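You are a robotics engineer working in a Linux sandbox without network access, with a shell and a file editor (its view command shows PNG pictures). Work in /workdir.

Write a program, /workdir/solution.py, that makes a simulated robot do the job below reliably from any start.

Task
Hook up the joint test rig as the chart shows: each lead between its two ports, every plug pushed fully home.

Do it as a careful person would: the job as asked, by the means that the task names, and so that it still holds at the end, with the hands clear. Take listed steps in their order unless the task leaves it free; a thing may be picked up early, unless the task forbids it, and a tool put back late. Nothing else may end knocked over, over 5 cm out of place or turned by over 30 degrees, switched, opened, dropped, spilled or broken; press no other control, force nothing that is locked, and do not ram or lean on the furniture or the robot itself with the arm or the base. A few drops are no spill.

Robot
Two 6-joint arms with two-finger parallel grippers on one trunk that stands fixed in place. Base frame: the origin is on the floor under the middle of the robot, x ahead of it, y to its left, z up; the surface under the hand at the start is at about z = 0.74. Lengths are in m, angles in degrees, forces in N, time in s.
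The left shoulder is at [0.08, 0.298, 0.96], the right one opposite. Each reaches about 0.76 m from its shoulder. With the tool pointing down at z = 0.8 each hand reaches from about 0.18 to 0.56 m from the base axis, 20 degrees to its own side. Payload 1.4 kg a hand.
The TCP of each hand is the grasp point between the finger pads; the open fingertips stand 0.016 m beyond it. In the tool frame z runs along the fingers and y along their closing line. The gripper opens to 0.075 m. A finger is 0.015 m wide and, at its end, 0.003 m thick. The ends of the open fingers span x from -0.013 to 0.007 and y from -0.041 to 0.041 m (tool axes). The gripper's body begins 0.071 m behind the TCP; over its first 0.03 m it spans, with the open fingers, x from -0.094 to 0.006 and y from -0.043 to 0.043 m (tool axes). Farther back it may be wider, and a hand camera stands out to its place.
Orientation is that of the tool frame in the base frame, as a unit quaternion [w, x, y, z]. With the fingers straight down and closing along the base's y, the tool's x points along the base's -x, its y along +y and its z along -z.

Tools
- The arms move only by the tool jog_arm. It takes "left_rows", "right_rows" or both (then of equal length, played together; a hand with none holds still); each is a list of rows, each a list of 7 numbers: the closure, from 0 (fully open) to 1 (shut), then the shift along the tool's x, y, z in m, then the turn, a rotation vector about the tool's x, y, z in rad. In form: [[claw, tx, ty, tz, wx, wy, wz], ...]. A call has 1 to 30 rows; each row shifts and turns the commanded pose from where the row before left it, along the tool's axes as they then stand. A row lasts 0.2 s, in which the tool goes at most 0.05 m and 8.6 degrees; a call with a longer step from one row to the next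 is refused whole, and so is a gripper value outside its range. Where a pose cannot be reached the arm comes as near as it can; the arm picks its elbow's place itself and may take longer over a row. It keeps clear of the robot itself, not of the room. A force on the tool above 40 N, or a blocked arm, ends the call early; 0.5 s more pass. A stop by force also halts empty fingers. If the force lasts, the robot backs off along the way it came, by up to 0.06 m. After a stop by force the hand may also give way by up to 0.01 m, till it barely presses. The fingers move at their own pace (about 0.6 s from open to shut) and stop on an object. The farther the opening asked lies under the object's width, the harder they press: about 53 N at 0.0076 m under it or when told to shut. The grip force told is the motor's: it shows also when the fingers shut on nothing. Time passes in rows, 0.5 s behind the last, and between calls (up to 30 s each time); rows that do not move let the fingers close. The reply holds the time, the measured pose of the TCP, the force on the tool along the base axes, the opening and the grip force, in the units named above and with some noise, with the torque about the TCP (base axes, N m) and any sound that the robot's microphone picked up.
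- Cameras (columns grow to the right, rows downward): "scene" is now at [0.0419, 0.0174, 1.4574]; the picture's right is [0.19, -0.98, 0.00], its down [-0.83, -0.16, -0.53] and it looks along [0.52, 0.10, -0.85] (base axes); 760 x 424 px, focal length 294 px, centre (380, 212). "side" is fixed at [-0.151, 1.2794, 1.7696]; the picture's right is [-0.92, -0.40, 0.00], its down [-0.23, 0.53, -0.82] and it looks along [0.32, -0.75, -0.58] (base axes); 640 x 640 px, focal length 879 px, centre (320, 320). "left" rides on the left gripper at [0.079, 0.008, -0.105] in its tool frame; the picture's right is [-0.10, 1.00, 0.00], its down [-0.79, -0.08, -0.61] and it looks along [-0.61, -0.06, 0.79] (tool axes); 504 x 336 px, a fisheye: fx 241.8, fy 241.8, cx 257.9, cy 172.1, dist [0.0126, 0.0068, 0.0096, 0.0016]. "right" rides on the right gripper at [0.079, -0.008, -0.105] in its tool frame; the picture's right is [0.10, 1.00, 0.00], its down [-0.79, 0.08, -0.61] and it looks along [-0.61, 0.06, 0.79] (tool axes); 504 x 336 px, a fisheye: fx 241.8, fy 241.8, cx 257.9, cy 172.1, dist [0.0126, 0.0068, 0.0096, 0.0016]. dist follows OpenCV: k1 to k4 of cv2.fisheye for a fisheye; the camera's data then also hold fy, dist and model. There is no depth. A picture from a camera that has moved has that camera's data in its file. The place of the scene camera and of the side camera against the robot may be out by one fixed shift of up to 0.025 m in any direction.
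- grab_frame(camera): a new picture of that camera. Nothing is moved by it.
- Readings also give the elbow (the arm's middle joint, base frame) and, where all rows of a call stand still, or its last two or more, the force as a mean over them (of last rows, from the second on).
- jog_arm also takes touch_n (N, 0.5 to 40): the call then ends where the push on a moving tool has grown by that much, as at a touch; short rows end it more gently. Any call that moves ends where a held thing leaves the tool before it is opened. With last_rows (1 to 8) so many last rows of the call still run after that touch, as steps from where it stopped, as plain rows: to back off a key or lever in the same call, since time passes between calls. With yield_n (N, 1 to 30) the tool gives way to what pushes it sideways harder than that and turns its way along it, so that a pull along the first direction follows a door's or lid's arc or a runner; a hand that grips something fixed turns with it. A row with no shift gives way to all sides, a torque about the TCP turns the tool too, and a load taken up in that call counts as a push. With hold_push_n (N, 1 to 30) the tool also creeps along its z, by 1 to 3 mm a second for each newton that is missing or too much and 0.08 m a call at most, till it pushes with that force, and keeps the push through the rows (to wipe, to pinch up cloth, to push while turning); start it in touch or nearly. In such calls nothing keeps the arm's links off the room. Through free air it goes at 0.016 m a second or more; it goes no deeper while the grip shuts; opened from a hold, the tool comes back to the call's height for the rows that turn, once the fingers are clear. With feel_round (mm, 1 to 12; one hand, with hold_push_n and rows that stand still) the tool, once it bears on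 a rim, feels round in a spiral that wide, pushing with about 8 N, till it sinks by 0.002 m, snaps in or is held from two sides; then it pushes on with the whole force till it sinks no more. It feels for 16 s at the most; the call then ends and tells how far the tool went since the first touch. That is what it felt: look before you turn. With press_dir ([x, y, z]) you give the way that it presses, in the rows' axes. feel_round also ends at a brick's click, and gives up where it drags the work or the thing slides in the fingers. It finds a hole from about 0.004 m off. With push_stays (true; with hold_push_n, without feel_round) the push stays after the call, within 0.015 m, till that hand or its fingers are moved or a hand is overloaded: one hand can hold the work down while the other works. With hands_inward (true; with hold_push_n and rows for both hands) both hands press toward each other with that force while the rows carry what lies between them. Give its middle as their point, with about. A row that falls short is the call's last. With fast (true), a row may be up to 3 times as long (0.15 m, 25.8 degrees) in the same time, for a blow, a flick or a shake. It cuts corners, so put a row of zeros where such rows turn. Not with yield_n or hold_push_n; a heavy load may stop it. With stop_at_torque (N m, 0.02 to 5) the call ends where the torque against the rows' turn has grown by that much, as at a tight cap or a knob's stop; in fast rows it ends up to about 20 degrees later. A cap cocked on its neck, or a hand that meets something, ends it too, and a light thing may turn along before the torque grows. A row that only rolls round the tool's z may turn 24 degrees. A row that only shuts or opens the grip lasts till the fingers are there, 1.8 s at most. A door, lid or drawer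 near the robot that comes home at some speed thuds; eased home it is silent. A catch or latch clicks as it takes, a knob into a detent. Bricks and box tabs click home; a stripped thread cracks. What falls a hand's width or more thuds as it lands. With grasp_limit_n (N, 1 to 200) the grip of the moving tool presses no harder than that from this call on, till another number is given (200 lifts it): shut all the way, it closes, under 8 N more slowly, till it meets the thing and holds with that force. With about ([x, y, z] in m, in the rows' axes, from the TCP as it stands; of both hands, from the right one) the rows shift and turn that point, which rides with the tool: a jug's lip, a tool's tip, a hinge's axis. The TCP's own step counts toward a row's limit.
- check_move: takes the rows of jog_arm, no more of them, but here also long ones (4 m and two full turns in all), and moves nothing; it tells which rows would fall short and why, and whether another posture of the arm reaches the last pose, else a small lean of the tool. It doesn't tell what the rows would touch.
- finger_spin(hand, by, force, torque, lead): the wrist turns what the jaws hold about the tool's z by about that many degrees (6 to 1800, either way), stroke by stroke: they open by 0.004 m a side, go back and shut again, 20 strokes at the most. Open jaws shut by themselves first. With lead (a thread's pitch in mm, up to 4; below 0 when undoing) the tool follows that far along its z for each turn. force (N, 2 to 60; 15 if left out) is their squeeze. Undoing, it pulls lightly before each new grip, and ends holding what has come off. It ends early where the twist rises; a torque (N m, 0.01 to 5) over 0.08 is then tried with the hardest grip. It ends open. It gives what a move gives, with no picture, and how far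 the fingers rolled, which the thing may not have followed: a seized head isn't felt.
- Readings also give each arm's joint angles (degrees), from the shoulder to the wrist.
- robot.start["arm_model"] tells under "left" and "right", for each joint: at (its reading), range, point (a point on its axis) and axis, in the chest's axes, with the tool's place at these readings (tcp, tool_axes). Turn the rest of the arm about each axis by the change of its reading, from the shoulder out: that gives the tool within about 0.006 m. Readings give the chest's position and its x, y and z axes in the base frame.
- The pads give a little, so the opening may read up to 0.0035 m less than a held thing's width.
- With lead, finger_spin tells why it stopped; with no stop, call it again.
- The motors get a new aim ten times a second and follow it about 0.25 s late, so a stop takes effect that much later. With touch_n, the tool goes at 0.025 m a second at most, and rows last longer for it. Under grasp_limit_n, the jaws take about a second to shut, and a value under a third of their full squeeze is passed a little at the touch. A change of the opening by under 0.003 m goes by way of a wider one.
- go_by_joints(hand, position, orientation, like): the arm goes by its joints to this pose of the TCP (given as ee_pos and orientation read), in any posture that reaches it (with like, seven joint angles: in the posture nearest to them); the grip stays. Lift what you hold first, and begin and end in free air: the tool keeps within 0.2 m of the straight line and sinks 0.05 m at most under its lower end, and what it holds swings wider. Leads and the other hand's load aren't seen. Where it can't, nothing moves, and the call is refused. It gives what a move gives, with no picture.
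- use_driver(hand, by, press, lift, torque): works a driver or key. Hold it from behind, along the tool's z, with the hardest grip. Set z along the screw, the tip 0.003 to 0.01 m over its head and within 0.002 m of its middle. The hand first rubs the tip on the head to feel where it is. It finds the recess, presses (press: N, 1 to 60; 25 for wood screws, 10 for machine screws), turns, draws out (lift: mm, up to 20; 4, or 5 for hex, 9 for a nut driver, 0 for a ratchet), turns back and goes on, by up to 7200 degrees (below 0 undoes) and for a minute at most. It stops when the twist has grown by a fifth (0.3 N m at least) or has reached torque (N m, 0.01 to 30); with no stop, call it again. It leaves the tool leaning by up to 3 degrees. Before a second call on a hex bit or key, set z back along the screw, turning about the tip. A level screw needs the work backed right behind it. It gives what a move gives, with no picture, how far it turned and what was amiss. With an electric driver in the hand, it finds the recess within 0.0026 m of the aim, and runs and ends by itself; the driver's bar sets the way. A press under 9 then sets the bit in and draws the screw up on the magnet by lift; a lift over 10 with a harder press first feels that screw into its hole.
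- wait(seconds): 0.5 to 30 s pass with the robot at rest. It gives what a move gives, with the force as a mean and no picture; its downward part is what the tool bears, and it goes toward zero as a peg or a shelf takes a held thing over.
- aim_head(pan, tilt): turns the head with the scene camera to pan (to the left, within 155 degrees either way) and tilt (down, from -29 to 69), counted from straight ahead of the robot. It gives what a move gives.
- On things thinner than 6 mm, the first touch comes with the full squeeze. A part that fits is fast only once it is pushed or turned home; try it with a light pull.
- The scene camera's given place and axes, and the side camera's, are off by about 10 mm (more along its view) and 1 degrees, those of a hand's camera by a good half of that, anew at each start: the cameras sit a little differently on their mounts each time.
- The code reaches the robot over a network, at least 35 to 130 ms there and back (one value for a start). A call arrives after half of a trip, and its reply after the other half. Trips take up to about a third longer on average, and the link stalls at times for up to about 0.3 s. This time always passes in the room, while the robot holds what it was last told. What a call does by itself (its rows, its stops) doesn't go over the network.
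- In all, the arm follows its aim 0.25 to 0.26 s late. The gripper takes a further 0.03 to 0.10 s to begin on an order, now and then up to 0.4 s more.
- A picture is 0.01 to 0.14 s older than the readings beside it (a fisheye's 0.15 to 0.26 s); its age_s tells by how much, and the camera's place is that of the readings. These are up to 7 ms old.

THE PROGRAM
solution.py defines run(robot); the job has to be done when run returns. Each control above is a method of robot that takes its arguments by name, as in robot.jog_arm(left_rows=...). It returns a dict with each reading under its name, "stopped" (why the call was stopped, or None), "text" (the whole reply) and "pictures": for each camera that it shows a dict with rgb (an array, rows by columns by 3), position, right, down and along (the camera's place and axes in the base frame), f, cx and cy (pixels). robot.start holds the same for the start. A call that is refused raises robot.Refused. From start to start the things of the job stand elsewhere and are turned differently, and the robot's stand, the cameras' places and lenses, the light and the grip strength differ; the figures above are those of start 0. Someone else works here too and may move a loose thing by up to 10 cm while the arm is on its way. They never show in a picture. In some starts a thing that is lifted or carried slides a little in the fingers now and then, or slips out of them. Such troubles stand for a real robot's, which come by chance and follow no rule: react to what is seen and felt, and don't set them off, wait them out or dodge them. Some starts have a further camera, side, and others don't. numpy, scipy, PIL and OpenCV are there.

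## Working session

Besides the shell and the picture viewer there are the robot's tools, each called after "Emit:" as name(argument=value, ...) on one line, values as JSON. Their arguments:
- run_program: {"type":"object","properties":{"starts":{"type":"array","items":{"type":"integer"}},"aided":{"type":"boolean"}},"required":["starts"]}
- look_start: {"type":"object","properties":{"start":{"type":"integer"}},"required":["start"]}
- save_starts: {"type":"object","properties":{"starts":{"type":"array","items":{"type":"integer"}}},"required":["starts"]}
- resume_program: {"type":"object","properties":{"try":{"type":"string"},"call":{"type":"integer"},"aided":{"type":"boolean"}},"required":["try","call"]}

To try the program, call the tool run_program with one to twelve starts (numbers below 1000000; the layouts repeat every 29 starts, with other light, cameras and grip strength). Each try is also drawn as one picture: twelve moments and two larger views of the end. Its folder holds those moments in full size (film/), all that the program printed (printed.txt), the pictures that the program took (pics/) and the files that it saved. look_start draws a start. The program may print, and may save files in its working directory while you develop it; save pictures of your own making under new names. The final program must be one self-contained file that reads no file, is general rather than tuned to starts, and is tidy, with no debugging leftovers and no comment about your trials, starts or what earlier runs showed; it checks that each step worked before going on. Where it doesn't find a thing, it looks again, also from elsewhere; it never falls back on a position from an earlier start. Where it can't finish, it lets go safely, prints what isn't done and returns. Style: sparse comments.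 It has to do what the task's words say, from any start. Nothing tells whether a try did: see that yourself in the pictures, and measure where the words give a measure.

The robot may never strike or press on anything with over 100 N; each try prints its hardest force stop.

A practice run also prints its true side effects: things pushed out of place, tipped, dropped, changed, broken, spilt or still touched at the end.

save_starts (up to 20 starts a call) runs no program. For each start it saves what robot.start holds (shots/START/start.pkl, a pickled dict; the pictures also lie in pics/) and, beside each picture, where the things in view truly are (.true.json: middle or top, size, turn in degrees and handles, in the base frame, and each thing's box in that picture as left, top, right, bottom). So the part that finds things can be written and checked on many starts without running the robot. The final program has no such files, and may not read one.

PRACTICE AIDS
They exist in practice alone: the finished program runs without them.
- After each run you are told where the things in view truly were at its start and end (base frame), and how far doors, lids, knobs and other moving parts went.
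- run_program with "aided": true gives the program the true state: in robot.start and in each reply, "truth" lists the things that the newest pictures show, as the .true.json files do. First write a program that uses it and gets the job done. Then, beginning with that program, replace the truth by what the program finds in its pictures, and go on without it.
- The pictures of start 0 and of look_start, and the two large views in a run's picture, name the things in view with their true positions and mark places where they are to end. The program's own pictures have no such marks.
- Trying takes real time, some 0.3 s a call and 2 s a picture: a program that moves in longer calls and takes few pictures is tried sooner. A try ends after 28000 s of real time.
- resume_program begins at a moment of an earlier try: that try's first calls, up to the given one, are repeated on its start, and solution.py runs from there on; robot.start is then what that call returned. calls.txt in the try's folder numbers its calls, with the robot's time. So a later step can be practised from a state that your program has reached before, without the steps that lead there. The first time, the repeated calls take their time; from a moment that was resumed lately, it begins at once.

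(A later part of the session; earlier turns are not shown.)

```bash
cd /workdir && cat src/f_grips.py src/g_plan.py dev_head.py show.py dig.sh mk.sh
```

```text
# ---------------------------------------------------------------- ways to hold a plug

def hand_points():
    """Points on the outside of the hand with its fingers a little open, in the tool frame."""
    fingers = [finger_corners(28 * MM, sign) for sign in (1, -1)]
    fingers += [(corners[1:] + corners[:-1]) / 2 for corners in fingers]
    body = itertools.product(np.linspace(-95, 8, 8), np.linspace(-43, 43, 7), (-49, -70, -100))
    camera = itertools.product((30, 50, 70, 92), (-18, 0, 18), (-120, -95))
    return np.vstack(fingers + [np.array([*body, *camera]) * MM])


HAND_POINTS = hand_points()


def clearance(tool, seated):
    """The least distance from the hand to the rig and to the plugs that are in it."""
    boxes = np.array(BULK + [((-0.06, PORTS[name] - HALF_WIDTH, 0.024), (0, PORTS[name] + HALF_WIDTH, PORT_Z + HALF_WIDTH))
                             for name in seated])
    points = apply(tool, HAND_POINTS)[:, None]
    return np.maximum(boxes[:, 0] - points, points - boxes[:, 1]).max(2).min()


def cables_near(picture, colour, plug):
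    """For each lead, how much of it shows at the points of PATCH round this plug."""
    view = inverse(picture.camera) @ plug
    pixels = picture.project(apply(view, PATCH))
    maps = {name: picture.sample(pixels, picture.maps[name]) * picture.is_free(pixels) for name in LEAD_COLOURS}
    for name, part in ((colour, BODY), ('grey', NOSE)):
        mask = np.ones_like(picture.free)
        hull = cv2.convexHull(np.round(picture.project(apply(view, part))).astype(np.int32))
        cv2.fillConvexPoly(mask, hull, 0)
        cv2.polylines(mask, [hull], True, 0, 3)
        maps[name] *= picture.sample(pixels, mask, cv2.INTER_NEAREST)
    maps[colour][:, np.abs(PATCH[0, :, 1]) < HALF_WIDTH] = 0
    return maps


class Grip:
    """A way to hold a plug, with the fingertips' lowest corner at x = corner in the plug's frame."""

    def __init__(self, corner, tilt, flipped=False, tail=False):
        self.axes = hand_axes(np.pi * flipped, tilt)
        self.tip = np.array([corner, 0, (3 if tail else 5.5) * MM - HALF_WIDTH])
        self.tail = tail
        self.inserts = tilt > 30 * DEG and not flipped and not tail
        self.opening = (17 if tail else 27) * MM
        self.widths = np.array([2.5, 9] if tail else [14.5, 19.8]) * MM
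        self.cost = abs(corner + 21 * MM) / (20 * MM) + abs(tilt - 35 * DEG) * 2.5 if self.inserts else 0.5 + flipped + tail
        along = (PATCH[:, 0, 0] - corner) * (-1 if flipped else 1)
        self.rows = (along > -14 * MM * np.tan(tilt) - MM) & (along < 11 * MM + 12 * MM * np.tan(40 * DEG - tilt))
        self.tool = self.on(np.eye(4))

    def on(self, plug):
        """The hand's pose on a plug; it follows the plug's pitch part of the way."""
        heading = flat_pose(*plug[:3, 3], yaw_of(plug))
        pitch = -np.arcsin(plug[2, 0])
        axes = heading[:3, :3] @ rotation([0, self.inserts * np.clip(pitch, -10 * DEG, 20 * DEG), 0]) @ self.axes
        tip = apply(heading, rotation([0, pitch, 0]) @ (self.tip * (1, 0, 0)) + self.tip * (0, 0, 1))
        return pose(tip - axes @ (FINGER_BACK, 0, FINGER_LEVELS[0]), axes)

    def covered(self, cables):
        """How much cable lies where the fingers have to go: on the plug, left of it and right of it."""
        y = PATCH[0, :, 1]
        strips = [np.abs(y) < 5 * MM] + [np.abs(y - sign * (self.opening / 2 + 1.5 * MM)) < 3.1 * MM for sign in (1, -1)]
        return [np.sort(cables[self.rows][:, strip].mean(1))[-3:].mean() for strip in strips]

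    def clutter(self, cables):
        above, left, right = self.covered(cables)
        return 0.6 * (left + right) + 0.8 * above + 5 * min(above, max(left, right)) + 2 * min(left, right)


NOSE = np.array(list(itertools.product((0, NOSE_LENGTH), (-6 * MM, 6 * MM), (-5 * MM, 5 * MM))))
PATCH = np.array([[(x, y, 7) for y in np.arange(-18, 18.1, 1.5)] for x in np.arange(-60, 16, 1.5)]) * MM
GRIPS = ([Grip(x * MM, tilt * DEG) for x, tilt in ((-21, 35), (-17, 35), (-24, 35), (-27, 35), (-19, 44))]
         + [Grip(x * MM, 10 * DEG) for x in (-21, -12, -29)]
         + [Grip(x * MM, tilt * DEG, flipped=True) for x, tilt in ((-10, 10), (-20, 10), (-12, 35))]
         + [Grip(-42.5 * MM, 35 * DEG, tail=True), Grip(-33.5 * MM, 3 * DEG, flipped=True, tail=True)])


# ---------------------------------------------------------------- the plan
# The leads go in one by one. Each is lifted clear of the others by one plug and laid down again on the way
# to the port. Its left plug goes into its left port, so that the cable keeps its bend and takes no twist.

PLACES = np.array([(x, y, HALF_WIDTH) for x in (-0.075, -0.1, -0.125, -0.15, -0.18, -0.21, -0.235)
                   for y in np.arange(-0.33, 0.395, 0.01)])
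PLUG_AXIS = np.array([(x * MM, 0, 0) for x in (21, 7, -7, -23)])
HANG_X, HANG_Z, HANG_PITCH = -0.075, 0.52, 55 * DEG
LANDING_X = -0.11
LANDINGS = np.arange(0.07, 0.151, 0.01)
DETOUR = 2.0


def ramp(value, start, end):
    return np.clip((value - start) / (end - start), 0, 1)


def lying(middle, yaw):
    return flat_pose(*middle, yaw) @ inverse(MIDDLE)


def pitched(x, y, z, yaw, pitch):
    return flat_pose(x, y, z, yaw) @ pose(axes=rotation([0, -pitch, 0]))


def side_of(port):
    """1 for the left port of its lead, -1 for the right one."""
    return np.sign(2 * PORTS[port] - sum(PORTS[name] for name in CHART[LEAD_OF[port]]))


def course(lead):
    """Points on the mat under a connected cable."""
    first, second = (PORTS[port] for port in CHART[lead])
    depth, width = (np.interp(np.linspace(0, 5, 40), np.arange(6), row)
                    for row in ((0, 0.09, 0.14, 0.18, 0.2, 0.205), (1, 1, 0.8, 0.5, 0.2, 0)))
    return np.vstack([np.column_stack([-depth, (first + second + sign * width * (first - second)) / 2, 0 * depth])
                      for sign in (1, -1)])


COURSES = {lead: course(lead) for lead in CHART}


def cover(lead, middles, yaw=0.0, reach=0.032):
    """From 0 to 1, how near the connected lead passes to plugs that lie at these places."""
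    axes = middles[:, None] + PLUG_AXIS @ rotation([0, 0, yaw]).T
    return ramp(np.linalg.norm((axes[:, :, None] - COURSES[lead])[..., :2], axis=3).min((1, 2)), reach, 0.01)


def room_cost(tool, seated):
    room = clearance(tool, seated)
    return np.inf if room < MM else 2 * ramp(room, 5 * MM, 0)


def ease_cost(arm, tool):
    ease = arm.ease(tool)
    return np.inf if ease < 2 * DEG else 1.5 * ramp(ease, 25 * DEG, 0) ** 2


def reach_cost(arm, tool, seated=()):
    return room_cost(tool, seated) + ease_cost(arm, tool)


def grip_cost(arm, plug, grip, seated):
    failed = sum(0.5 + 1.5 * (tried is grip) + 0.5 * (other is arm) for other, tried in plug.failures)
    return grip.cost + failed + reach_cost(arm, grip.on(plug.pose), seated)


class Reach:
    """What it costs an arm to get at each port, at each of PLACES, and over each port's LANDINGS."""

    def __init__(self, arm):
        self.arm, tool = arm, GRIPS[0].tool
        self.ports = {port: reach_cost(arm, pose(port_point(port)) @ tool) for port in PORTS}
        self.hangs = {port: np.array([min(ease_cost(arm, pitched(HANG_X, y, HANG_Z, yaw, HANG_PITCH) @ tool)
                                          for yaw in (0, -arm.sign * 20 * DEG))
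                                      for y in PORTS[port] - side_of(port) * LANDINGS]) for port in PORTS}

    def places(self):
        return np.array([reach_cost(self.arm, lying(place, 0) @ GRIPS[0].tool) for place in PLACES])


class Plan:
    """Chooses the next step from a head picture. Sets of leads named "before" are taken as connected."""

    def __init__(self, reaches, scene, loose, seated, moves):
        self.reaches, self.scene, self.loose, self.seated, self.moves = reaches, scene, loose, seated, moves
        self.connected = frozenset(lead for lead in CHART if not self.free_ports(lead))
        for name in ('grip_costs', 'hindrance', 'landing_costs', 'rest'):
            setattr(self, name, functools.cache(getattr(self, name)))

    def free_ports(self, colour):
        return [port for port in CHART[colour] if port not in self.seated]

    def partner(self, plug):
        return next((other for other in self.loose if other is not plug and other.colour == plug.colour), None)

    def ports_for(self, plug):
        partner = self.partner(plug)
        if partner is None:
            return self.free_ports(plug.colour)
        ahead = plug.pose[:3, 0] + partner.pose[:3, 0]
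        side = 1 if np.cross(partner.middle - plug.middle, ahead)[2] > 0 else -1
        crossed = side * wrap(yaw_of(plug.pose) - yaw_of(partner.pose)) > 45 * DEG and not self.moves[plug.colour]
        return [port for port in CHART[plug.colour] if side_of(port) == (-side if crossed else side)]

    def shown(self, lead, points):
        return self.scene.sample(self.scene.project(apply(inverse(self.scene.camera), points)), self.scene.maps[lead])

    def litter(self, lead, places):
        """The share of the ground round each place that the lead takes up now."""
        patch = np.array(list(itertools.product(range(-30, 25, 4), range(-16, 17, 4), [-5]))) * MM
        return self.shown(lead, places[:, None] + patch).mean(1)

    def grip_costs(self, arm, plug):
        return np.array([grip_cost(arm, plug, grip, self.seated) for grip in GRIPS])

    def hindrance(self, plug, lead, connected):
        """For each grip, how much a lead is in the way: as it lies now, or once it has been connected."""
        if connected:
            rooms = np.array([room_cost(grip.on(plug.pose), CHART[lead]) for grip in GRIPS])
            return rooms + 3 * cover(lead, plug.middle[None], yaw_of(plug.pose)) + 0.3 * self.shown(plug.colour, COURSES[lead]).max()
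        cables = cables_near(self.scene, plug.colour, plug.pose)[lead]
        return np.array([grip.clutter(cables) for grip in GRIPS])

    def taking(self, arm, plug, before):
        """The costs of the best grip that can put the plug in, and of the best grip of all."""
        costs = self.grip_costs(arm, plug) + sum(self.hindrance(plug, lead, lead in before - self.connected) for lead in CHART)
        return min(cost for cost, grip in zip(costs, GRIPS) if grip.inserts), costs.min()

    def landing_costs(self, port, before):
        """For each of LANDINGS, the cost of setting the hanging end down so far inward of the port."""
        places = np.array([(LANDING_X, y, HALF_WIDTH) for y in PORTS[port] - side_of(port) * LANDINGS])
        return 8 * np.abs(LANDINGS - 0.11) + sum(
            cover(lead, places, reach=0.045) if lead in before else 4 * self.litter(lead, places)
            for lead in CHART if lead != LEAD_OF[port])

    def landing(self, arm, port, before):
        costs = self.landing_costs(port, before) + self.reaches[arm].hangs[port]
        return costs.min(), LANDINGS[np.argmin(costs)]

    def first_step(self, colour, before):
        """The cost of going on with a lead, and how: (arm, plug, port)."""
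        options = []
        for plug in self.loose:
            for port in self.ports_for(plug) if plug.colour == colour else ():
                ends = {arm: reach.ports[port] + (len(self.free_ports(colour)) == 2 and self.landing(arm, port, before)[0])
                        for arm, reach in self.reaches.items()}
                for arm, end in ends.items():
                    inserting, holding = self.taking(arm, plug, before)
                    options.append((min(inserting + end, holding + DETOUR + min(ends.values())), (arm, plug, port)))
        return min(options, key=lambda option: option[0], default=(np.inf, None))

    def rest(self, before):
        """The cost of the best order of the remaining leads, and that order."""
        return min(((min(self.first_step(lead, before)[0], 20) + self.rest(before | {lead})[0], [lead] + self.rest(before | {lead})[1])
                    for lead in CHART if lead not in before), default=(0, []))

    def place_costs(self, plug, port, lifted):
        """The cost of laying a plug, on its way to a port, at each of PLACES; lifted tells that the whole lead comes along."""
        x, y, _ = PLACES.T
        costs = np.interp(x, (-0.235, -0.18, -0.1, -0.075), (0.6, 0.2, 0, 0.15)) + 4 * np.abs(y - PORTS[port])
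        costs += 10 * sum(self.litter(lead, PLACES) for lead in CHART if lead != plug.colour)
        for name in self.seated:
            costs += ramp(np.abs(y - PORTS[name]), 0.035, 0.015) * np.interp(x, (-0.18, -0.1), (0, 4))
        partner = self.partner(plug)
        for other in self.loose:
            if other is not plug and not (lifted and other is partner):
                costs += 5 * ramp(np.abs(y - other.middle[1]), 0.05, 0.03) * ramp(np.abs(x - other.middle[0]), 0.075, 0.055)
        if not lifted:
            ends = [partner.middle] if partner else [port_point(name) for name in CHART[plug.colour] if name in self.seated]
            distance = np.linalg.norm(PLACES - plug.middle, axis=1)
            costs += 3 * distance + ramp(distance, 0.03, 0.015)
            costs += sum(15 * np.maximum(0, np.linalg.norm(PLACES - end, axis=1) - 0.21) for end in ends)
        return costs + np.min([reach.places + reach.ports[port] for reach in self.reaches.values()], axis=0)


import pickle, time, builtins
np.set_printoptions(suppress=True, linewidth=200, precision=2)
LOG = []; TXT = open('log.txt', 'w'); CUR = {}
def print(*a):
    builtins.print(*a, file=TXT, flush=True)
    if str(a[0]).startswith(('seated', 'Not', 'All')): builtins.print(*a)
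log = print
def peek(tag):
    job = CUR['job']; scene = Picture(job.robot.grab_frame(camera='scene')['pictures']['scene']); scene.camera = job.head
    note(tag, scene)
class Rec:
    def __init__(s, robot): s.robot = robot; s.start = robot.start; s.Refused = robot.Refused; s.calls = 0
    def __getattr__(s, k):
        def call(**kw):
            s.calls += 1; r = getattr(s.robot, k)(**kw)
            if k == 'grab_frame': s.last = r; s.cam = kw['camera']
            else:
                s.clock = r.get('clock')
                for l in r['text'].split('\n'):
                    if l.startswith('heard') and 'snap' not in l or 'short' in l or 'reach' in l: print('   ', l[:200])
            return r
        return call
def fmt(T):
    if isinstance(T, np.ndarray) and T.shape == (4, 4):
        return '[' + ' '.join(f'{v:.1f}' for v in np.r_[T[:3, 3] * 1e3, Rotation.from_matrix(T[:3, :3]).as_euler('xyz') / DEG]) + ']'
    if isinstance(T, list): return ''
    return f'{T:.2f}' if isinstance(T, (float, np.floating)) else str(T)
def note(tag, picture, colour=None, view=None, **kw):
    rec = CUR['rec']; job = CUR['job']; data = dict(rec.last['pictures'][rec.cam]); data['rgb'] = cv2.imencode('.png', data['rgb'])[1]
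    e = dict(tag=tag, side=rec.cam, data=data, truth=rec.last.get('truth'), camera=picture.camera, support=getattr(picture, 'support', 0), seated=set(job.seated), colour=colour, view=view, call=rec.calls, **kw)
    for a in job.arms:
        if a.side == rec.cam: e.update(q=a.q, aim=a.aim, mount=a.mount, state=a.tracker.state.copy(), opening=a.opening, force=a.reply[a.side + '_ft_force'])
    print(f"  {len(LOG)} c{rec.calls} t{rec.clock:.0f} {tag} s{e['support']:.2f}", ' '.join(f'{k} {fmt(v)}' for k, v in kw.items()))
    LOG.append(e)
_init = Job.__init__
def init(self, robot): CUR['job'] = self; _init(self, robot)
Job.__init__ = init
_run = run
def run(robot):
    CUR['rec'] = Rec(robot)
    try: _run(CUR['rec'])
    finally: pickle.dump(LOG, open('log.pkl', 'wb'))
from lib import *
def logof(run): return pickle.load(open(glob.glob(f'/workdir/runs/{run.split("_")[0]}_start{run.split("_")[1]}/log.pkl')[0],'rb'))
def load(e):
    d=dict(e['data']); d['rgb']=cv2.imdecode(d['rgb'],1); pic=Picture(d); pic.camera=e['camera']; pic.support=e['support']
    if 'mount' in e: 
        whole=pic.free; pic.free=whole&1-cv2.dilate(gripper_mask(pic,e['mount'],e['opening']),np.ones((5,5),np.uint8)); sort_colours(pic); pic.rigfree=pic.free; pic.free=whole&1-gripper_mask(pic,e['mount'],e['opening']+2*MM)
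    else: sort_colours(pic)
    return pic
def tile(e,k,s,marks=True):
    pic=load(e)
    if e['side']=='scene':
        s=s or 1.75; im=canvas(pic,s)
        if marks:
          for c,p in e.get('loose',[]): dots(im,pic.project(apply(inverse(pic.camera),apply(p,[[.008,0,0],[.016,0,0]]))),(255,0,255),s,2)
        u=(pic.project(apply(inverse(pic.camera),[-.13,.02,0]))*s).astype(int); im=im[max(0,u[1]-int(80*s)):u[1]+int(88*s),max(0,u[0]-int(165*s)):u[0]+int(165*s)].copy()
    else:
        s=s or 3; im=canvas(pic,s)
        if e['view'] is not None and marks:
            draw_plug(im,pic,pic.camera@e['view'],s); m=Marks(); eye=inverse(e['view'])[:3,3]; add_border(m,pic,e['colour'],OWN,e['view'],plug_outline(eye,1.5*MM),1.5); add_border(m,pic,e['colour'],BLACK,e['view'],relief_outline(eye),1.5); dots(im,m.pixels,(0,255,0),s)
        dots(im,pic.project(apply(inverse(pic.camera),np.array([port_point(n) for n in PORTS]))),(255,255,0),s,2)
        if s>1.6:
            u=(pic.project(apply(inverse(e['mount']),[0,0,.012]))*s).astype(int); im=im[max(0,u[1]-180):u[1]+140,u[0]-160:u[0]+160].copy()
        im=im[::-1,::-1].copy()
    cv2.putText(im,f"{k} {e['tag']}",(2,15),0,.55,(255,255,0)); return im
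if __name__=='__main__':
    ims=[]; s=float(sys.argv[-1]) if sys.argv[-1][0].isdigit() and '_' not in sys.argv[-1] else None; args=sys.argv[1:-1] if s else sys.argv[1:]
    for run,sel in zip(args[::2],args[1::2]):
        L=logof(run); idx=[k for k,e in enumerate(L) if e['tag']==sel] if sel.isalpha() else eval(sel)
        ims+=[tile(L[k],k,s) for k in idx]
    mont(ims,max(1,1750//ims[0].shape[1]),'v/a.png')
for s in $2; do echo; echo -n "== $s"; grep -E '^(left|right|TROUBLE|  giving|  lay|  landing|  grip|    heard|Trace)' runs/$1_start$s/log.txt | cut -c1-62 | sed 's/ 8.[34] 0.0 0.0//; s/\.[0-9] / /g; s/\.[0-9]\]/]/; s/  grip 0 1.*//;s/  */ /g' | awk '/^(left|right)/{printf "\n"} length($0){printf "%s |", $0}' | cut -c1-200; done
cd /workdir; cat src/*.py dev_head.py $1 > solution.py; python -m py_compile solution.py; date
```

```bash
cd /workdir && sh dig.sh 021 "0 4 5 6 9 16 18"; echo; grep -n -E 'inspect|push' runs/021_start6/log.txt
```

```text
== 0
left blue X5 [-36 66 -34] |
right blue SUPPLY [-148 -227 -53] |
left orange MOTOR [-153 72 15] |
left orange X1 [-124 127 -38] |
left grey BRAKE [-155 292 11] |TROUBLE the plug is not where it was |
left grey BRAKE [-145 230 4] | grip 0 4.61 [0.11 0.95 0.84] |
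left grey X3 [-125 42 -26] |
left green X2 [-104 -165 15] |
left green ENCODER [-134 151 26] | grip 0 2.03 [0. 0.49 0.28] |TROUBLE stopped in row 2 (left hand): the force on the tool pa |
left green ENCODER [-118 164 34] | grip 3 2.19 [0.11 0.42 0. ] | giving up: the plug has slipped | lay down at [-84 220 0] |
left green ENCODER [-84 220 0] | grip 3 4.24 [0.59 0. 0.44] | giving up: the plug has slipped | lay down at [-84 140 0] |
left green ENCODER [-84 140 0] |TROUBLE the plug is not where it was |
left green X2 [0 44 35 0 0 0] | heard: pop |
left green ENCODER [-134 154 30] |
right yellow STOP [-85 -329 -34] | heard: thud | giving up: stopped in row 14 (right hand): the held thing le |
right yellow STOP [-79 -330 -30] |
left yellow X4 [-114 -46 34] |

== 4
left grey BRAKE [-97 228 -38] |
left grey X3 [-140 39 -52] |
left orange X1 [-52 78 -7] |
left orange MOTOR [-105 215 30] |
left green ENCODER [-125 -10 11] |
left green X2 [-153 -26 -60] |
right yellow STOP [-136 -232 -11] |
right yellow X4 [-128 -42 41] |
right blue X5 [-23 -92 -11] |
right blue SUPPLY [-142 -220 -56] |

== 5
left orange X1 [-63 81 -19] |
left orange MOTOR [-139 225 45] |
left green X2 [-134 -182 -30] |
left green ENCODER [-149 198 49] |
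right blue SUPPLY [-77 -31 23] |
right blue X5 [-150 -154 26] |
left grey X3 [-52 165 11] |
left grey BRAKE [-124 178 45] |
right yellow X4 [-11 -238 -23] | grip 3 1.46 [0.06 0. 0.02] |
right yellow STOP [-138 -185 -45] |

== 6
right blue SUPPLY [-73 35 -11] |
right blue X5 [-128 -143 45] |
left orange MOTOR [-155 169 4] |TROUBLE stopped in row 2 (left hand): the force on the tool pa |
left orange X1 [-132 125 19] | grip 2 1.53 [0. 0 0. ] |
left orange MOTOR [-129 221 41] |
left green ENCODER [-43 -11 0] |
left green X2 [-125 112 -30] |TROUBLE stopped in row 2 (left hand): the force on the tool pa |
left green X2 [-123 113 7 -1 7 -27] | grip 2 2.68 [0.67 0. 0. ] | giving up: the plug has slipped | lay down at [-84 50 0] |
left green X2 [-84 50 0] | giving up: the plug has slipped | lay down at [-84 30 0] |
left green X2 [-63 22 -37] | grip 1 1.22 [0. 0.03 0. ] |
left grey X3 [-95 162 0] |
left grey BRAKE [-97 177 34] |
right yellow X4 [-86 -259 26] | grip 2 3.97 [0 0.76 0.01] | giving up: the plug does not enter | lay down at [-84 -150 0] |
right yellow X4 [-80 -170 -7] |
right yellow STOP [-142 -195 -49] |

== 9
left blue X5 [-64 35 -30] |
right blue SUPPLY [-102 -193 -19] | giving up: the plug does not enter | lay down at [-84 -270 0] |
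right blue SUPPLY [-79 -287 -38] |
left grey X3 [-152 136 4] |
left grey BRAKE [-125 152 41] |
left green X2 [-68 -167 -19] |
left green ENCODER [-157 159 30] |TROUBLE stopped in row 4 (left hand): the force on the tool pa |
left green ENCODER [-156 153 7 0 1 27] | grip 2 3.99 [0.26 0.51 0. ] |
left orange X1 [-43 99 7] |
left orange MOTOR [-179 272 60] |
left yellow X4 [-105 -137 -7] |
right yellow STOP [-117 -172 -45] |

== 16
left orange MOTOR [-87 129 -38] |
left orange X1 [-138 139 -34] | grip 1 1.41 [0. 0.35 0. ] | giving up: the plug has slipped | lay down at [-109 130 0] |
left orange X1 [-81 120 -30] | grip 3 1.56 [0.01 0.37 0. ] |
left grey X3 [-47 233 71] | grip 2 1.21 [0. 0. 0.] |
left grey BRAKE [-138 158 45] |
left green X2 [-111 -89 22] |
left green ENCODER [-115 179 34] | giving up: stopped in row 9 (left hand): the arm was blocked | lay down at [-84 220 0] |
left green ENCODER [-66 235 41] |
right blue SUPPLY [-43 -87 -4] |
right blue X5 [-136 -125 64] |
right yellow STOP [-24 -352 11] |
left yellow X4 [-147 -40 45] |

== 18
left orange X1 [-152 10 -4] |
left orange MOTOR [-149 227 41] |
left green ENCODER [-34 -81 0] | grip 4 1.52 [0. 0. 0.] |
left green X2 [-164 110 -139] | grip 1 3.79 [0.36 0.84 0. ] |TROUBLE the plug was lost from sight |
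left green X2 [-145 108 -30] |TROUBLE the plug is not where it was |
left green X2 [-164 110 -139] | grip 1 5.64 [0.03 0.94 0.09] |TROUBLE the plug was lost from sight |
left green X2 [-130 95 -94] | grip 0 3.93 [0. 0.94 0.91] |TROUBLE the plug lies otherwise |
left green ENCODER [0 220 35 0 0 0] | grip 2 4.35 [0. 1. 1.] | heard: pop |
left green X2 [-122 102 -68] | grip 3 2.26 [0.08 0. 0.82] |
right blue SUPPLY [-117 -24 -34] |
right blue X5 [-132 -159 41] |
left grey X3 [-79 144 -11] |
left grey BRAKE [-127 156 41] |
right yellow X4 [-61 -220 7] |
right yellow STOP [-123 -173 -37] |

24:  push 21 True
44:  push 21 True
78:  push 21 True
98:  push 21 True
122:  push 21 True
194:  push 21 True
217:  push 21 True
237:  push 21 True
306:  push 21 True
327:  push 21 True
330:  inspect ENCODER True -3.8 0.74
332:  inspect BRAKE True 0.3 0.52
334:  inspect MOTOR True 0.8 0.86
336:  inspect X1 True 0.6 0.61
338:  inspect X3 True -0.7 0.65
340:  inspect X2 True -0.4 0.78
342:  inspect SUPPLY True -1.3 0.74
344:  inspect STOP True -0.7 0.74
346:  inspect X4 True -0.5 0.45
348:  inspect X5 True -0.3 0.55
```

```bash
cd /workdir && sed -n 100,126p runs/021_start6/log.txt | cut -c1-200; for s in 0 4 5 6 9 16 18; do echo -n "$s: "; grep inspect runs/021_start$s/log.txt | awk '{printf "%s %s | ", $2, $4}'; echo; done; ls runs/021_start6; cat runs/021_start6/printed.txt | cut -c1-1500
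```

```text
  55 c195 t370 survey s0.00 loose  scores gre0.68 yel0.59
  order 2.1 green grey yellow
left green ENCODER [-43.5 -11.0 8.3 0.0 0.0 0.0]
  56 c197 t381 sight s0.79 body 0.92 relief 1.00 plug [-41.1 -8.2 6.7 -0.6 -0.8 -0.4]
  grip 0 1.0 [0. 0. 0.]
  57 c199 t384 sight s0.86 body 0.92 relief 1.00 plug [-41.6 -7.9 7.7 -0.2 0.6 -2.0]
  58 c201 t387 sight s0.82 body 0.93 relief 1.00 plug [-42.0 -7.8 8.7 -0.8 -0.3 -2.1]
  59 c205 t391 sight s0.73 body 0.92 relief 1.00 plug [-41.6 -7.8 8.3 -0.9 0.0 -1.9]
  creep 3 [0.18 1.17 3.11]
  creep 0.7 [ 0.56 -0.81  1.51]
  creep 0 [ 0.68 -1.71  0.03]
  width 15.9
  60 c210 t397 refit s0.69 body 0.80 relief 1.00 change [-0.2 -0.4 -0.2 0.2 -0.3 -0.4]
  61 c210 t397 held s0.69 held [-0.8 -0.4 -0.3 0.2 -0.4 -0.4] plug [-41.9 -10.0 8.7 -0.1 -0.3 -2.3]
  62 c213 t408 top s0.00 
  63 c215 t413 hang s0.00 
  64 c217 t420 down s0.00 
  65 c220 t428 held s0.84 held [-0.8 -0.4 -0.3 0.2 -0.4 -0.4] plug [-41.1 218.0 35.9 -0.5 0.1 0.0]
  66 c225 t433 held s0.89 held [-0.8 -0.4 -0.3 0.2 -0.4 -0.4] plug [-24.5 218.4 35.9 0.1 0.2 -0.1]
  before [-13.6   -0.48   0.5 ]
  land [-10.08   0.41   0.51]
  67 c232 t443 held s0.93 held [-0.8 -0.4 -0.3 0.2 -0.4 -0.4] plug [-6.6 219.8 35.0 -0.3 -0.2 -0.2]
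  push 21 True
  68 c235 t449 held s0.94 held [-0.8 -0.4 -0.3 0.2 -0.4 -0.4] plug [1.2 219.8 35.1 -0.5 -0.8 0.1]
  69 c240 t457 survey s0.00 loose  scores yel0.58
  order 1.7 yellow green grey
left green X2 [-125.8 112.0 8.3 0.0 0.0 -30.0]
0: BRAKE 0.5 | MOTOR 0.5 | ENCODER -0.9 | X3 0.5 | X1 0.0 | X2 0.4 | STOP -1.0 | SUPPLY 0.4 | X4 -0.1 | X5 -0.1 | 
4: ENCODER -0.0 | MOTOR -0.4 | BRAKE 0.3 | X3 -0.5 | X1 0.1 | X2 -0.8 | SUPPLY -0.4 | STOP -0.7 | X4 0.4 | X5 0.1 | 
5: MOTOR -0.1 | ENCODER -0.0 | BRAKE 0.7 | X1 0.1 | X2 -0.3 | X3 -0.5 | SUPPLY 0.1 | STOP -0.1 | X4 0.4 | X5 0.3 | 
6: ENCODER -3.8 | BRAKE 0.3 | MOTOR 0.8 | X1 0.6 | X3 -0.7 | X2 -0.4 | SUPPLY -1.3 | STOP -0.7 | X4 -0.5 | X5 -0.3 | 
9: MOTOR -0.0 | ENCODER -0.4 | BRAKE 1.2 | X3 -0.1 | X1 0.5 | X2 -0.6 | SUPPLY 0.4 | STOP -0.6 | X4 -0.7 | X5 0.3 | 
16: ENCODER 0.0 | BRAKE 0.3 | MOTOR -0.1 | X1 -0.3 | X3 0.5 | X2 -0.3 | SUPPLY 0.6 | STOP -0.7 | X5 -0.4 | X4 -0.1 | 
18: BRAKE 0.4 | ENCODER 0.2 | MOTOR -0.1 | X2 0.7 | X3 -0.3 | X1 0.1 | STOP -0.4 | SUPPLY 0.5 | X4 0.1 | X5 0.2 | 
calls.txt
film
film.png
log.pkl
log.txt
pics
printed.txt
solution.py
seated 10 missing set()
```

```bash
cd /workdir && sed -n 126,200p runs/021_start6/log.txt | cut -c1-220; grep -n -i -E 'pop|heard' runs/021_start6/log.txt | head
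```

```text
left green X2 [-125.8 112.0 8.3 0.0 0.0 -30.0]
  70 c242 t467 sight s0.55 body 0.87 relief 0.00 plug [-123.8 114.9 7.9 -2.2 -10.4 -27.9]
  grip 0 1.4 [0.   0.   0.67]
  71 c244 t472 sight s0.74 body 0.87 relief 1.00 plug [-123.0 113.5 7.1 -2.0 6.9 -27.8]
  72 c246 t475 sight s0.72 body 0.85 relief 1.00 plug [-123.1 113.8 6.7 -1.2 7.3 -27.5]
  73 c250 t479 sight s0.61 body 0.79 relief 1.00 plug [-123.7 113.6 7.2 -1.3 7.5 -27.4]
  creep 3 [0.71 0.8  3.01]
  creep 0.7 [-1.07  0.53 -0.25]
TROUBLE stopped in row 2 (left hand): the force on the tool passed its limit a
  74 c257 t488 survey s0.00 loose  scores gre0.00 gre0.69 yel0.59
  order 3.0 yellow green grey
left green X2 [-123.7 113.6 7.2 -1.3 7.5 -27.4]
  75 c259 t498 sight s0.60 body 0.90 relief 0.00 plug [-117.6 102.1 9.3 -3.9 -3.7 -41.0]
  grip 2 2.68 [0.67 0.   0.  ]
  76 c261 t504 sight s0.67 body 0.57 relief 0.33 plug [-118.1 102.1 6.8 -5.0 9.8 -40.1]
  77 c263 t506 sight s0.61 body 0.67 relief 0.44 plug [-118.3 102.4 6.7 -4.9 10.7 -39.1]
  78 c271 t515 sight s0.64 body 0.53 relief 0.33 plug [-118.2 103.2 7.8 -5.7 10.3 -38.5]
  creep 3 [-2.93 -1.45  0.12]
  creep 0.7 [-1.85 -0.07  0.12]
  width 15.8
  79 c275 t519 refit s0.60 body 0.50 relief 0.00 change [-0.1 -1.2 1.1 0.5 -4.0 -0.4]
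  80 c275 t519 refit s0.60 body 0.51 relief 0.22 change [0.2 -0.2 1.2 0.1 -5.1 0.0]
  81 c275 t519 held s0.60 held [4.4 -0.0 0.3 0.0 -0.3 -0.0] plug [-119.6 101.9 8.4 -0.2 10.2 -38.7]
  82 c277 t526 refit s0.73 body 0.42 relief 0.33 change [-0.1 -0.4 -0.5 0.1 0.3 -0.0]
  83 c277 t526 refit s0.73 body 0.52 relief 0.56 change [-1.5 -0.4 -6.7 0.0 13.6 0.0]
  giving up: the plug has slipped
  lay down at [-84.5 50.0 8.3 0.0 0.0 0.0]
  84 c284 t551 survey s0.00 loose  scores gre0.49 yel0.59
  order 1.9 yellow grey green
left green X2 [-84.5 50.0 8.3 0.0 0.0 0.0]
  85 c286 t561 sight s0.75 body 0.83 relief 0.67 plug [-81.0 43.3 6.4 2.0 1.8 -39.9]
  grip 0 1.55 [0.69 0.   0.  ]
  86 c288 t564 sight s0.68 body 0.90 relief 1.00 plug [-82.4 43.2 8.1 0.6 4.3 -40.5]
  87 c290 t567 sight s0.73 body 0.89 relief 0.11 plug [-82.5 43.1 7.8 0.4 4.2 -40.8]
  88 c298 t576 sight s0.73 body 0.15 relief 0.00 plug [-82.7 43.1 8.2 0.4 4.1 -40.8]
  89 c298 t576 sight s0.73 body 0.78 relief 0.44 plug [-79.1 47.8 2.0 -1.0 15.7 -39.0]
  creep 3 [13.55  1.2   5.57]
  creep 0.7 [7.93 0.62 3.65]
  creep 0 [ 6.34 -0.28  2.36]
  creep 0 [ 4.29 -0.78  0.29]
  creep 0 [ 0.59 -0.69 -2.57]
  width 16.0
  90 c305 t584 refit s0.63 body 0.39 relief 0.00 change [0.3 -0.5 1.8 0.0 -2.7 0.4]
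  91 c305 t584 refit s0.63 body 0.53 relief 0.00 change [7.3 -0.7 5.1 0.0 2.7 0.0]
  92 c305 t584 held s0.63 held [-1.5 -0.0 0.1 0.0 0.1 -0.0] plug [-81.7 48.5 3.0 0.0 16.2 -39.1]
  93 c307 t588 refit s0.73 body 0.16 relief 0.11 change [-0.0 0.0 0.1 0.0 -0.5 -0.1]
  94 c307 t588 refit s0.73 body 0.21 relief 1.00 change [8.0 -0.2 6.9 0.1 -7.4 -0.2]
  giving up: the plug has slipped
  lay down at [-84.5 30.0 8.3 0.0 0.0 0.0]
  95 c314 t601 survey s0.00 loose  scores yel0.58
  order 2.0 yellow green grey
left green X2 [-63.2 22.3 8.3 0.0 0.0 -37.0]
  96 c316 t611 sight s0.75 body 0.94 relief 0.89 plug [-62.5 25.2 6.9 3.9 4.2 -35.5]
  grip 1 1.22 [0.   0.03 0.  ]
  97 c318 t614 sight s0.78 body 0.96 relief 0.22 plug [-62.7 25.1 7.3 2.1 6.4 -35.7]
  98 c320 t617 sight s0.73 body 0.94 relief 0.11 plug [-62.8 25.1 7.4 2.3 5.8 -36.0]
  99 c324 t621 sight s0.64 body 0.93 relief 0.00 plug [-62.6 25.0 7.8 1.1 4.9 -35.9]
  creep 3 [-3.75  0.43 -0.87]
  creep 0.7 [-1.01  0.93  0.09]
  width 15.9
  100 c328 t625 refit s0.71 body 0.88 relief 0.00 change [-0.2 -0.1 -0.1 -0.1 -0.8 0.0]
  101 c328 t625 held s0.71 held [-3.4 -0.1 -0.1 -0.1 -0.9 0.0] plug [-63.3 25.2 8.4 0.0 4.2 -35.7]
  102 c330 t629 refit s0.75 body 0.69 relief 1.00 change [-0.1 -0.0 -0.6 0.0 0.3 -0.2]
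  103 c330 t629 held s0.75 held [-3.5 -0.1 -0.6 -0.0 -0.6 -0.2] plug [-46.0 42.4 30.7 0.6 1.3 -1.9]
  104 c335 t634 held s0.85 held [-3.5 -0.1 -0.6 -0.0 -0.6 -0.2] plug [-21.5 41.9 37.8 -0.5 -0.2 0.0]
  before [-13.54   0.09   0.36]
  land [-10.12   0.77  -0.86]
  105 c342 t644 held s0.85 held [-3.5 -0.1 -0.6 -0.0 -0.6 -0.2] plug [-7.0 44.3 33.5 -0.2 0.4 -0.0]
  push 21 True
  106 c345 t650 held s0.88 held [-3.5 -0.1 -0.6 -0.0 -0.6 -0.2] plug [0.3 44.1 33.7 -0.9 -0.7 0.4]
  107 c350 t658 survey s0.00 loose  scores yel0.59
  order 1.4 grey yellow
left grey X3 [-95.5 162.0 8.3 0.0 0.0 0.0]
  108 c352 t666 sight s0.69 body 1.00 relief 0.00 plug [-96.8 172.5 10.7 0.4 -11.3 5.0]
  grip 0 1.01 [0.   0.01 0.  ]
```

```bash
cd /workdir && python show.py 021_6 "[27,28,29,71,72,73]" 021_0 "[97,98,99]" 021_9 "[88,89,90]" 3.2; grep -n -B3 -A1 "force on the tool" runs/021_start6/calls.txt | cut -c1-400; head -c 600 runs/021_start6/calls.txt
```

```text
1 2.1 s go_by_joints
2 3.6 s go_by_joints
3 4.9 s aim_head
4 5.0 s grab_frame
5 9.3 s jog_arm
6 9.3 s grab_frame
7 15.8 s jog_arm
8 15.9 s grab_frame
9 18.4 s jog_arm
10 19.8 s go_by_joints
11 24.7 s jog_arm
12 24.7 s grab_frame
13 28.4 s jog_arm
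14 28.5 s grab_frame
15 30.7 s jog_arm
16 32.1 s go_by_joints
17 34.8 s grab_frame
18 49.7 s jog_arm
19 49.8 s grab_frame
20 53.6 s jog_arm
21 53.6 s grab_frame
22 56.1 s jog_arm
23 56.2 s grab_frame
24 57.9 s jog_arm
25 59.1 s jog_arm
26 60.4 s jog_arm
27 60.4 s grab_frame
28 62.1 s jog_arm
29 63.3 s jog_arm
30 64.5 s jog_arm
31 65.8 s jog_arm
32 65.
```

View /workdir/v/a.png

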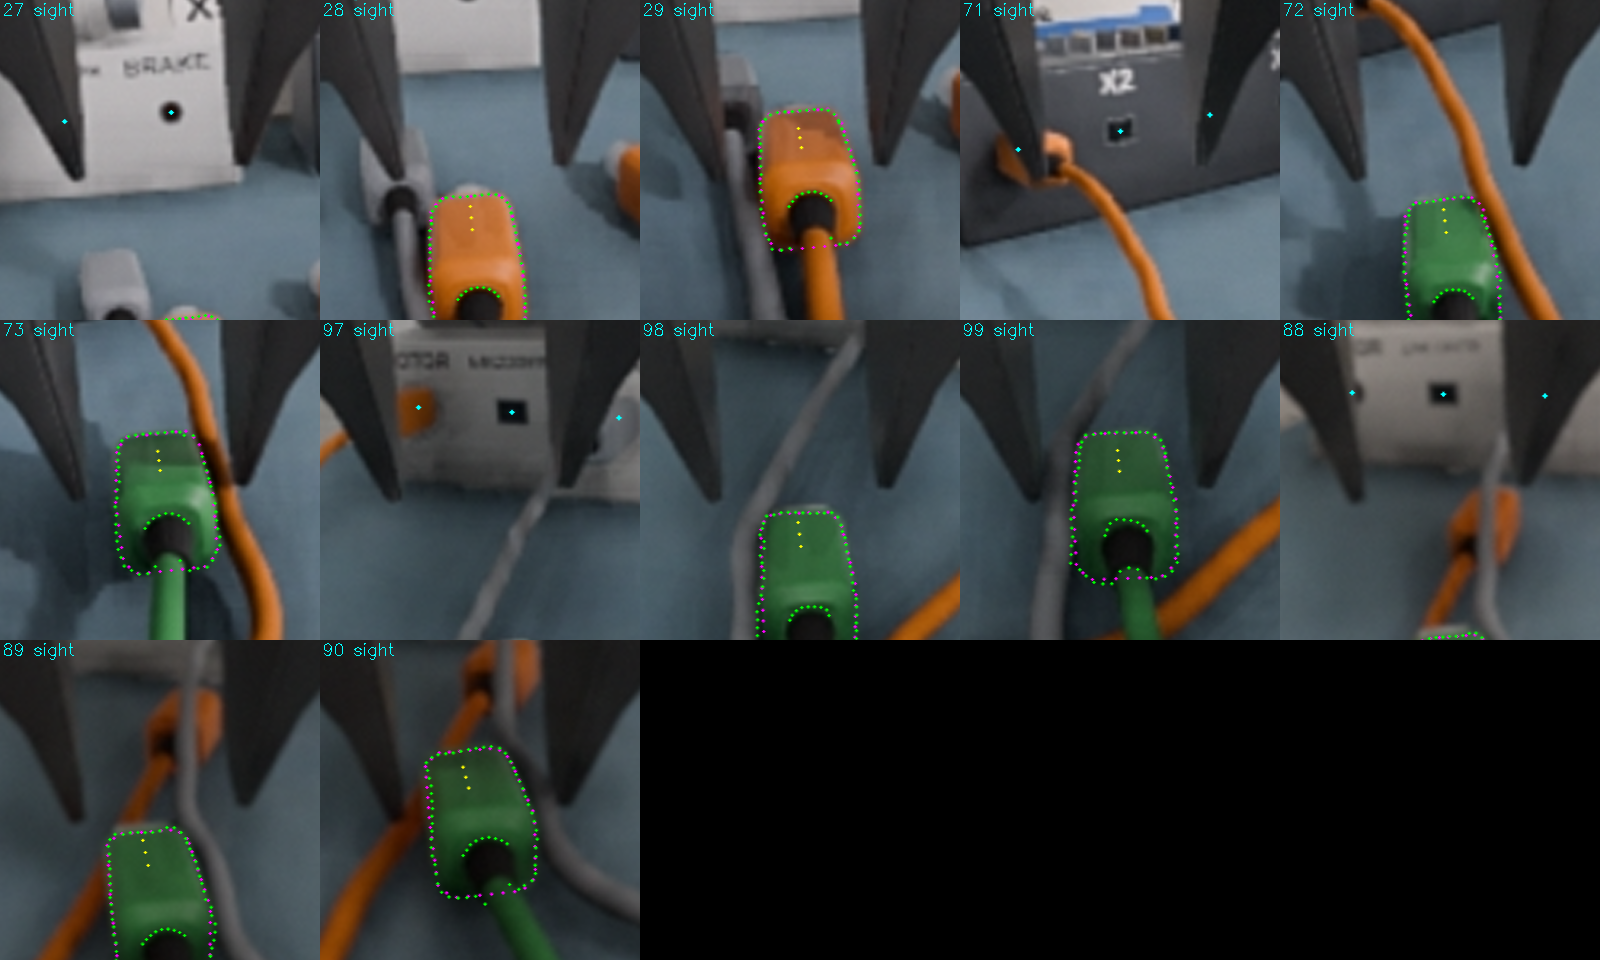

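```bash
cd /workdir && python show.py 021_6 "[78,79,82,83,87,88,89,90,93,94]" 021_0 "[104,105,107,108,114,115,117,118]" 021_16 "[18,19,22,23]" 2.7
```

```text
(no output)
```

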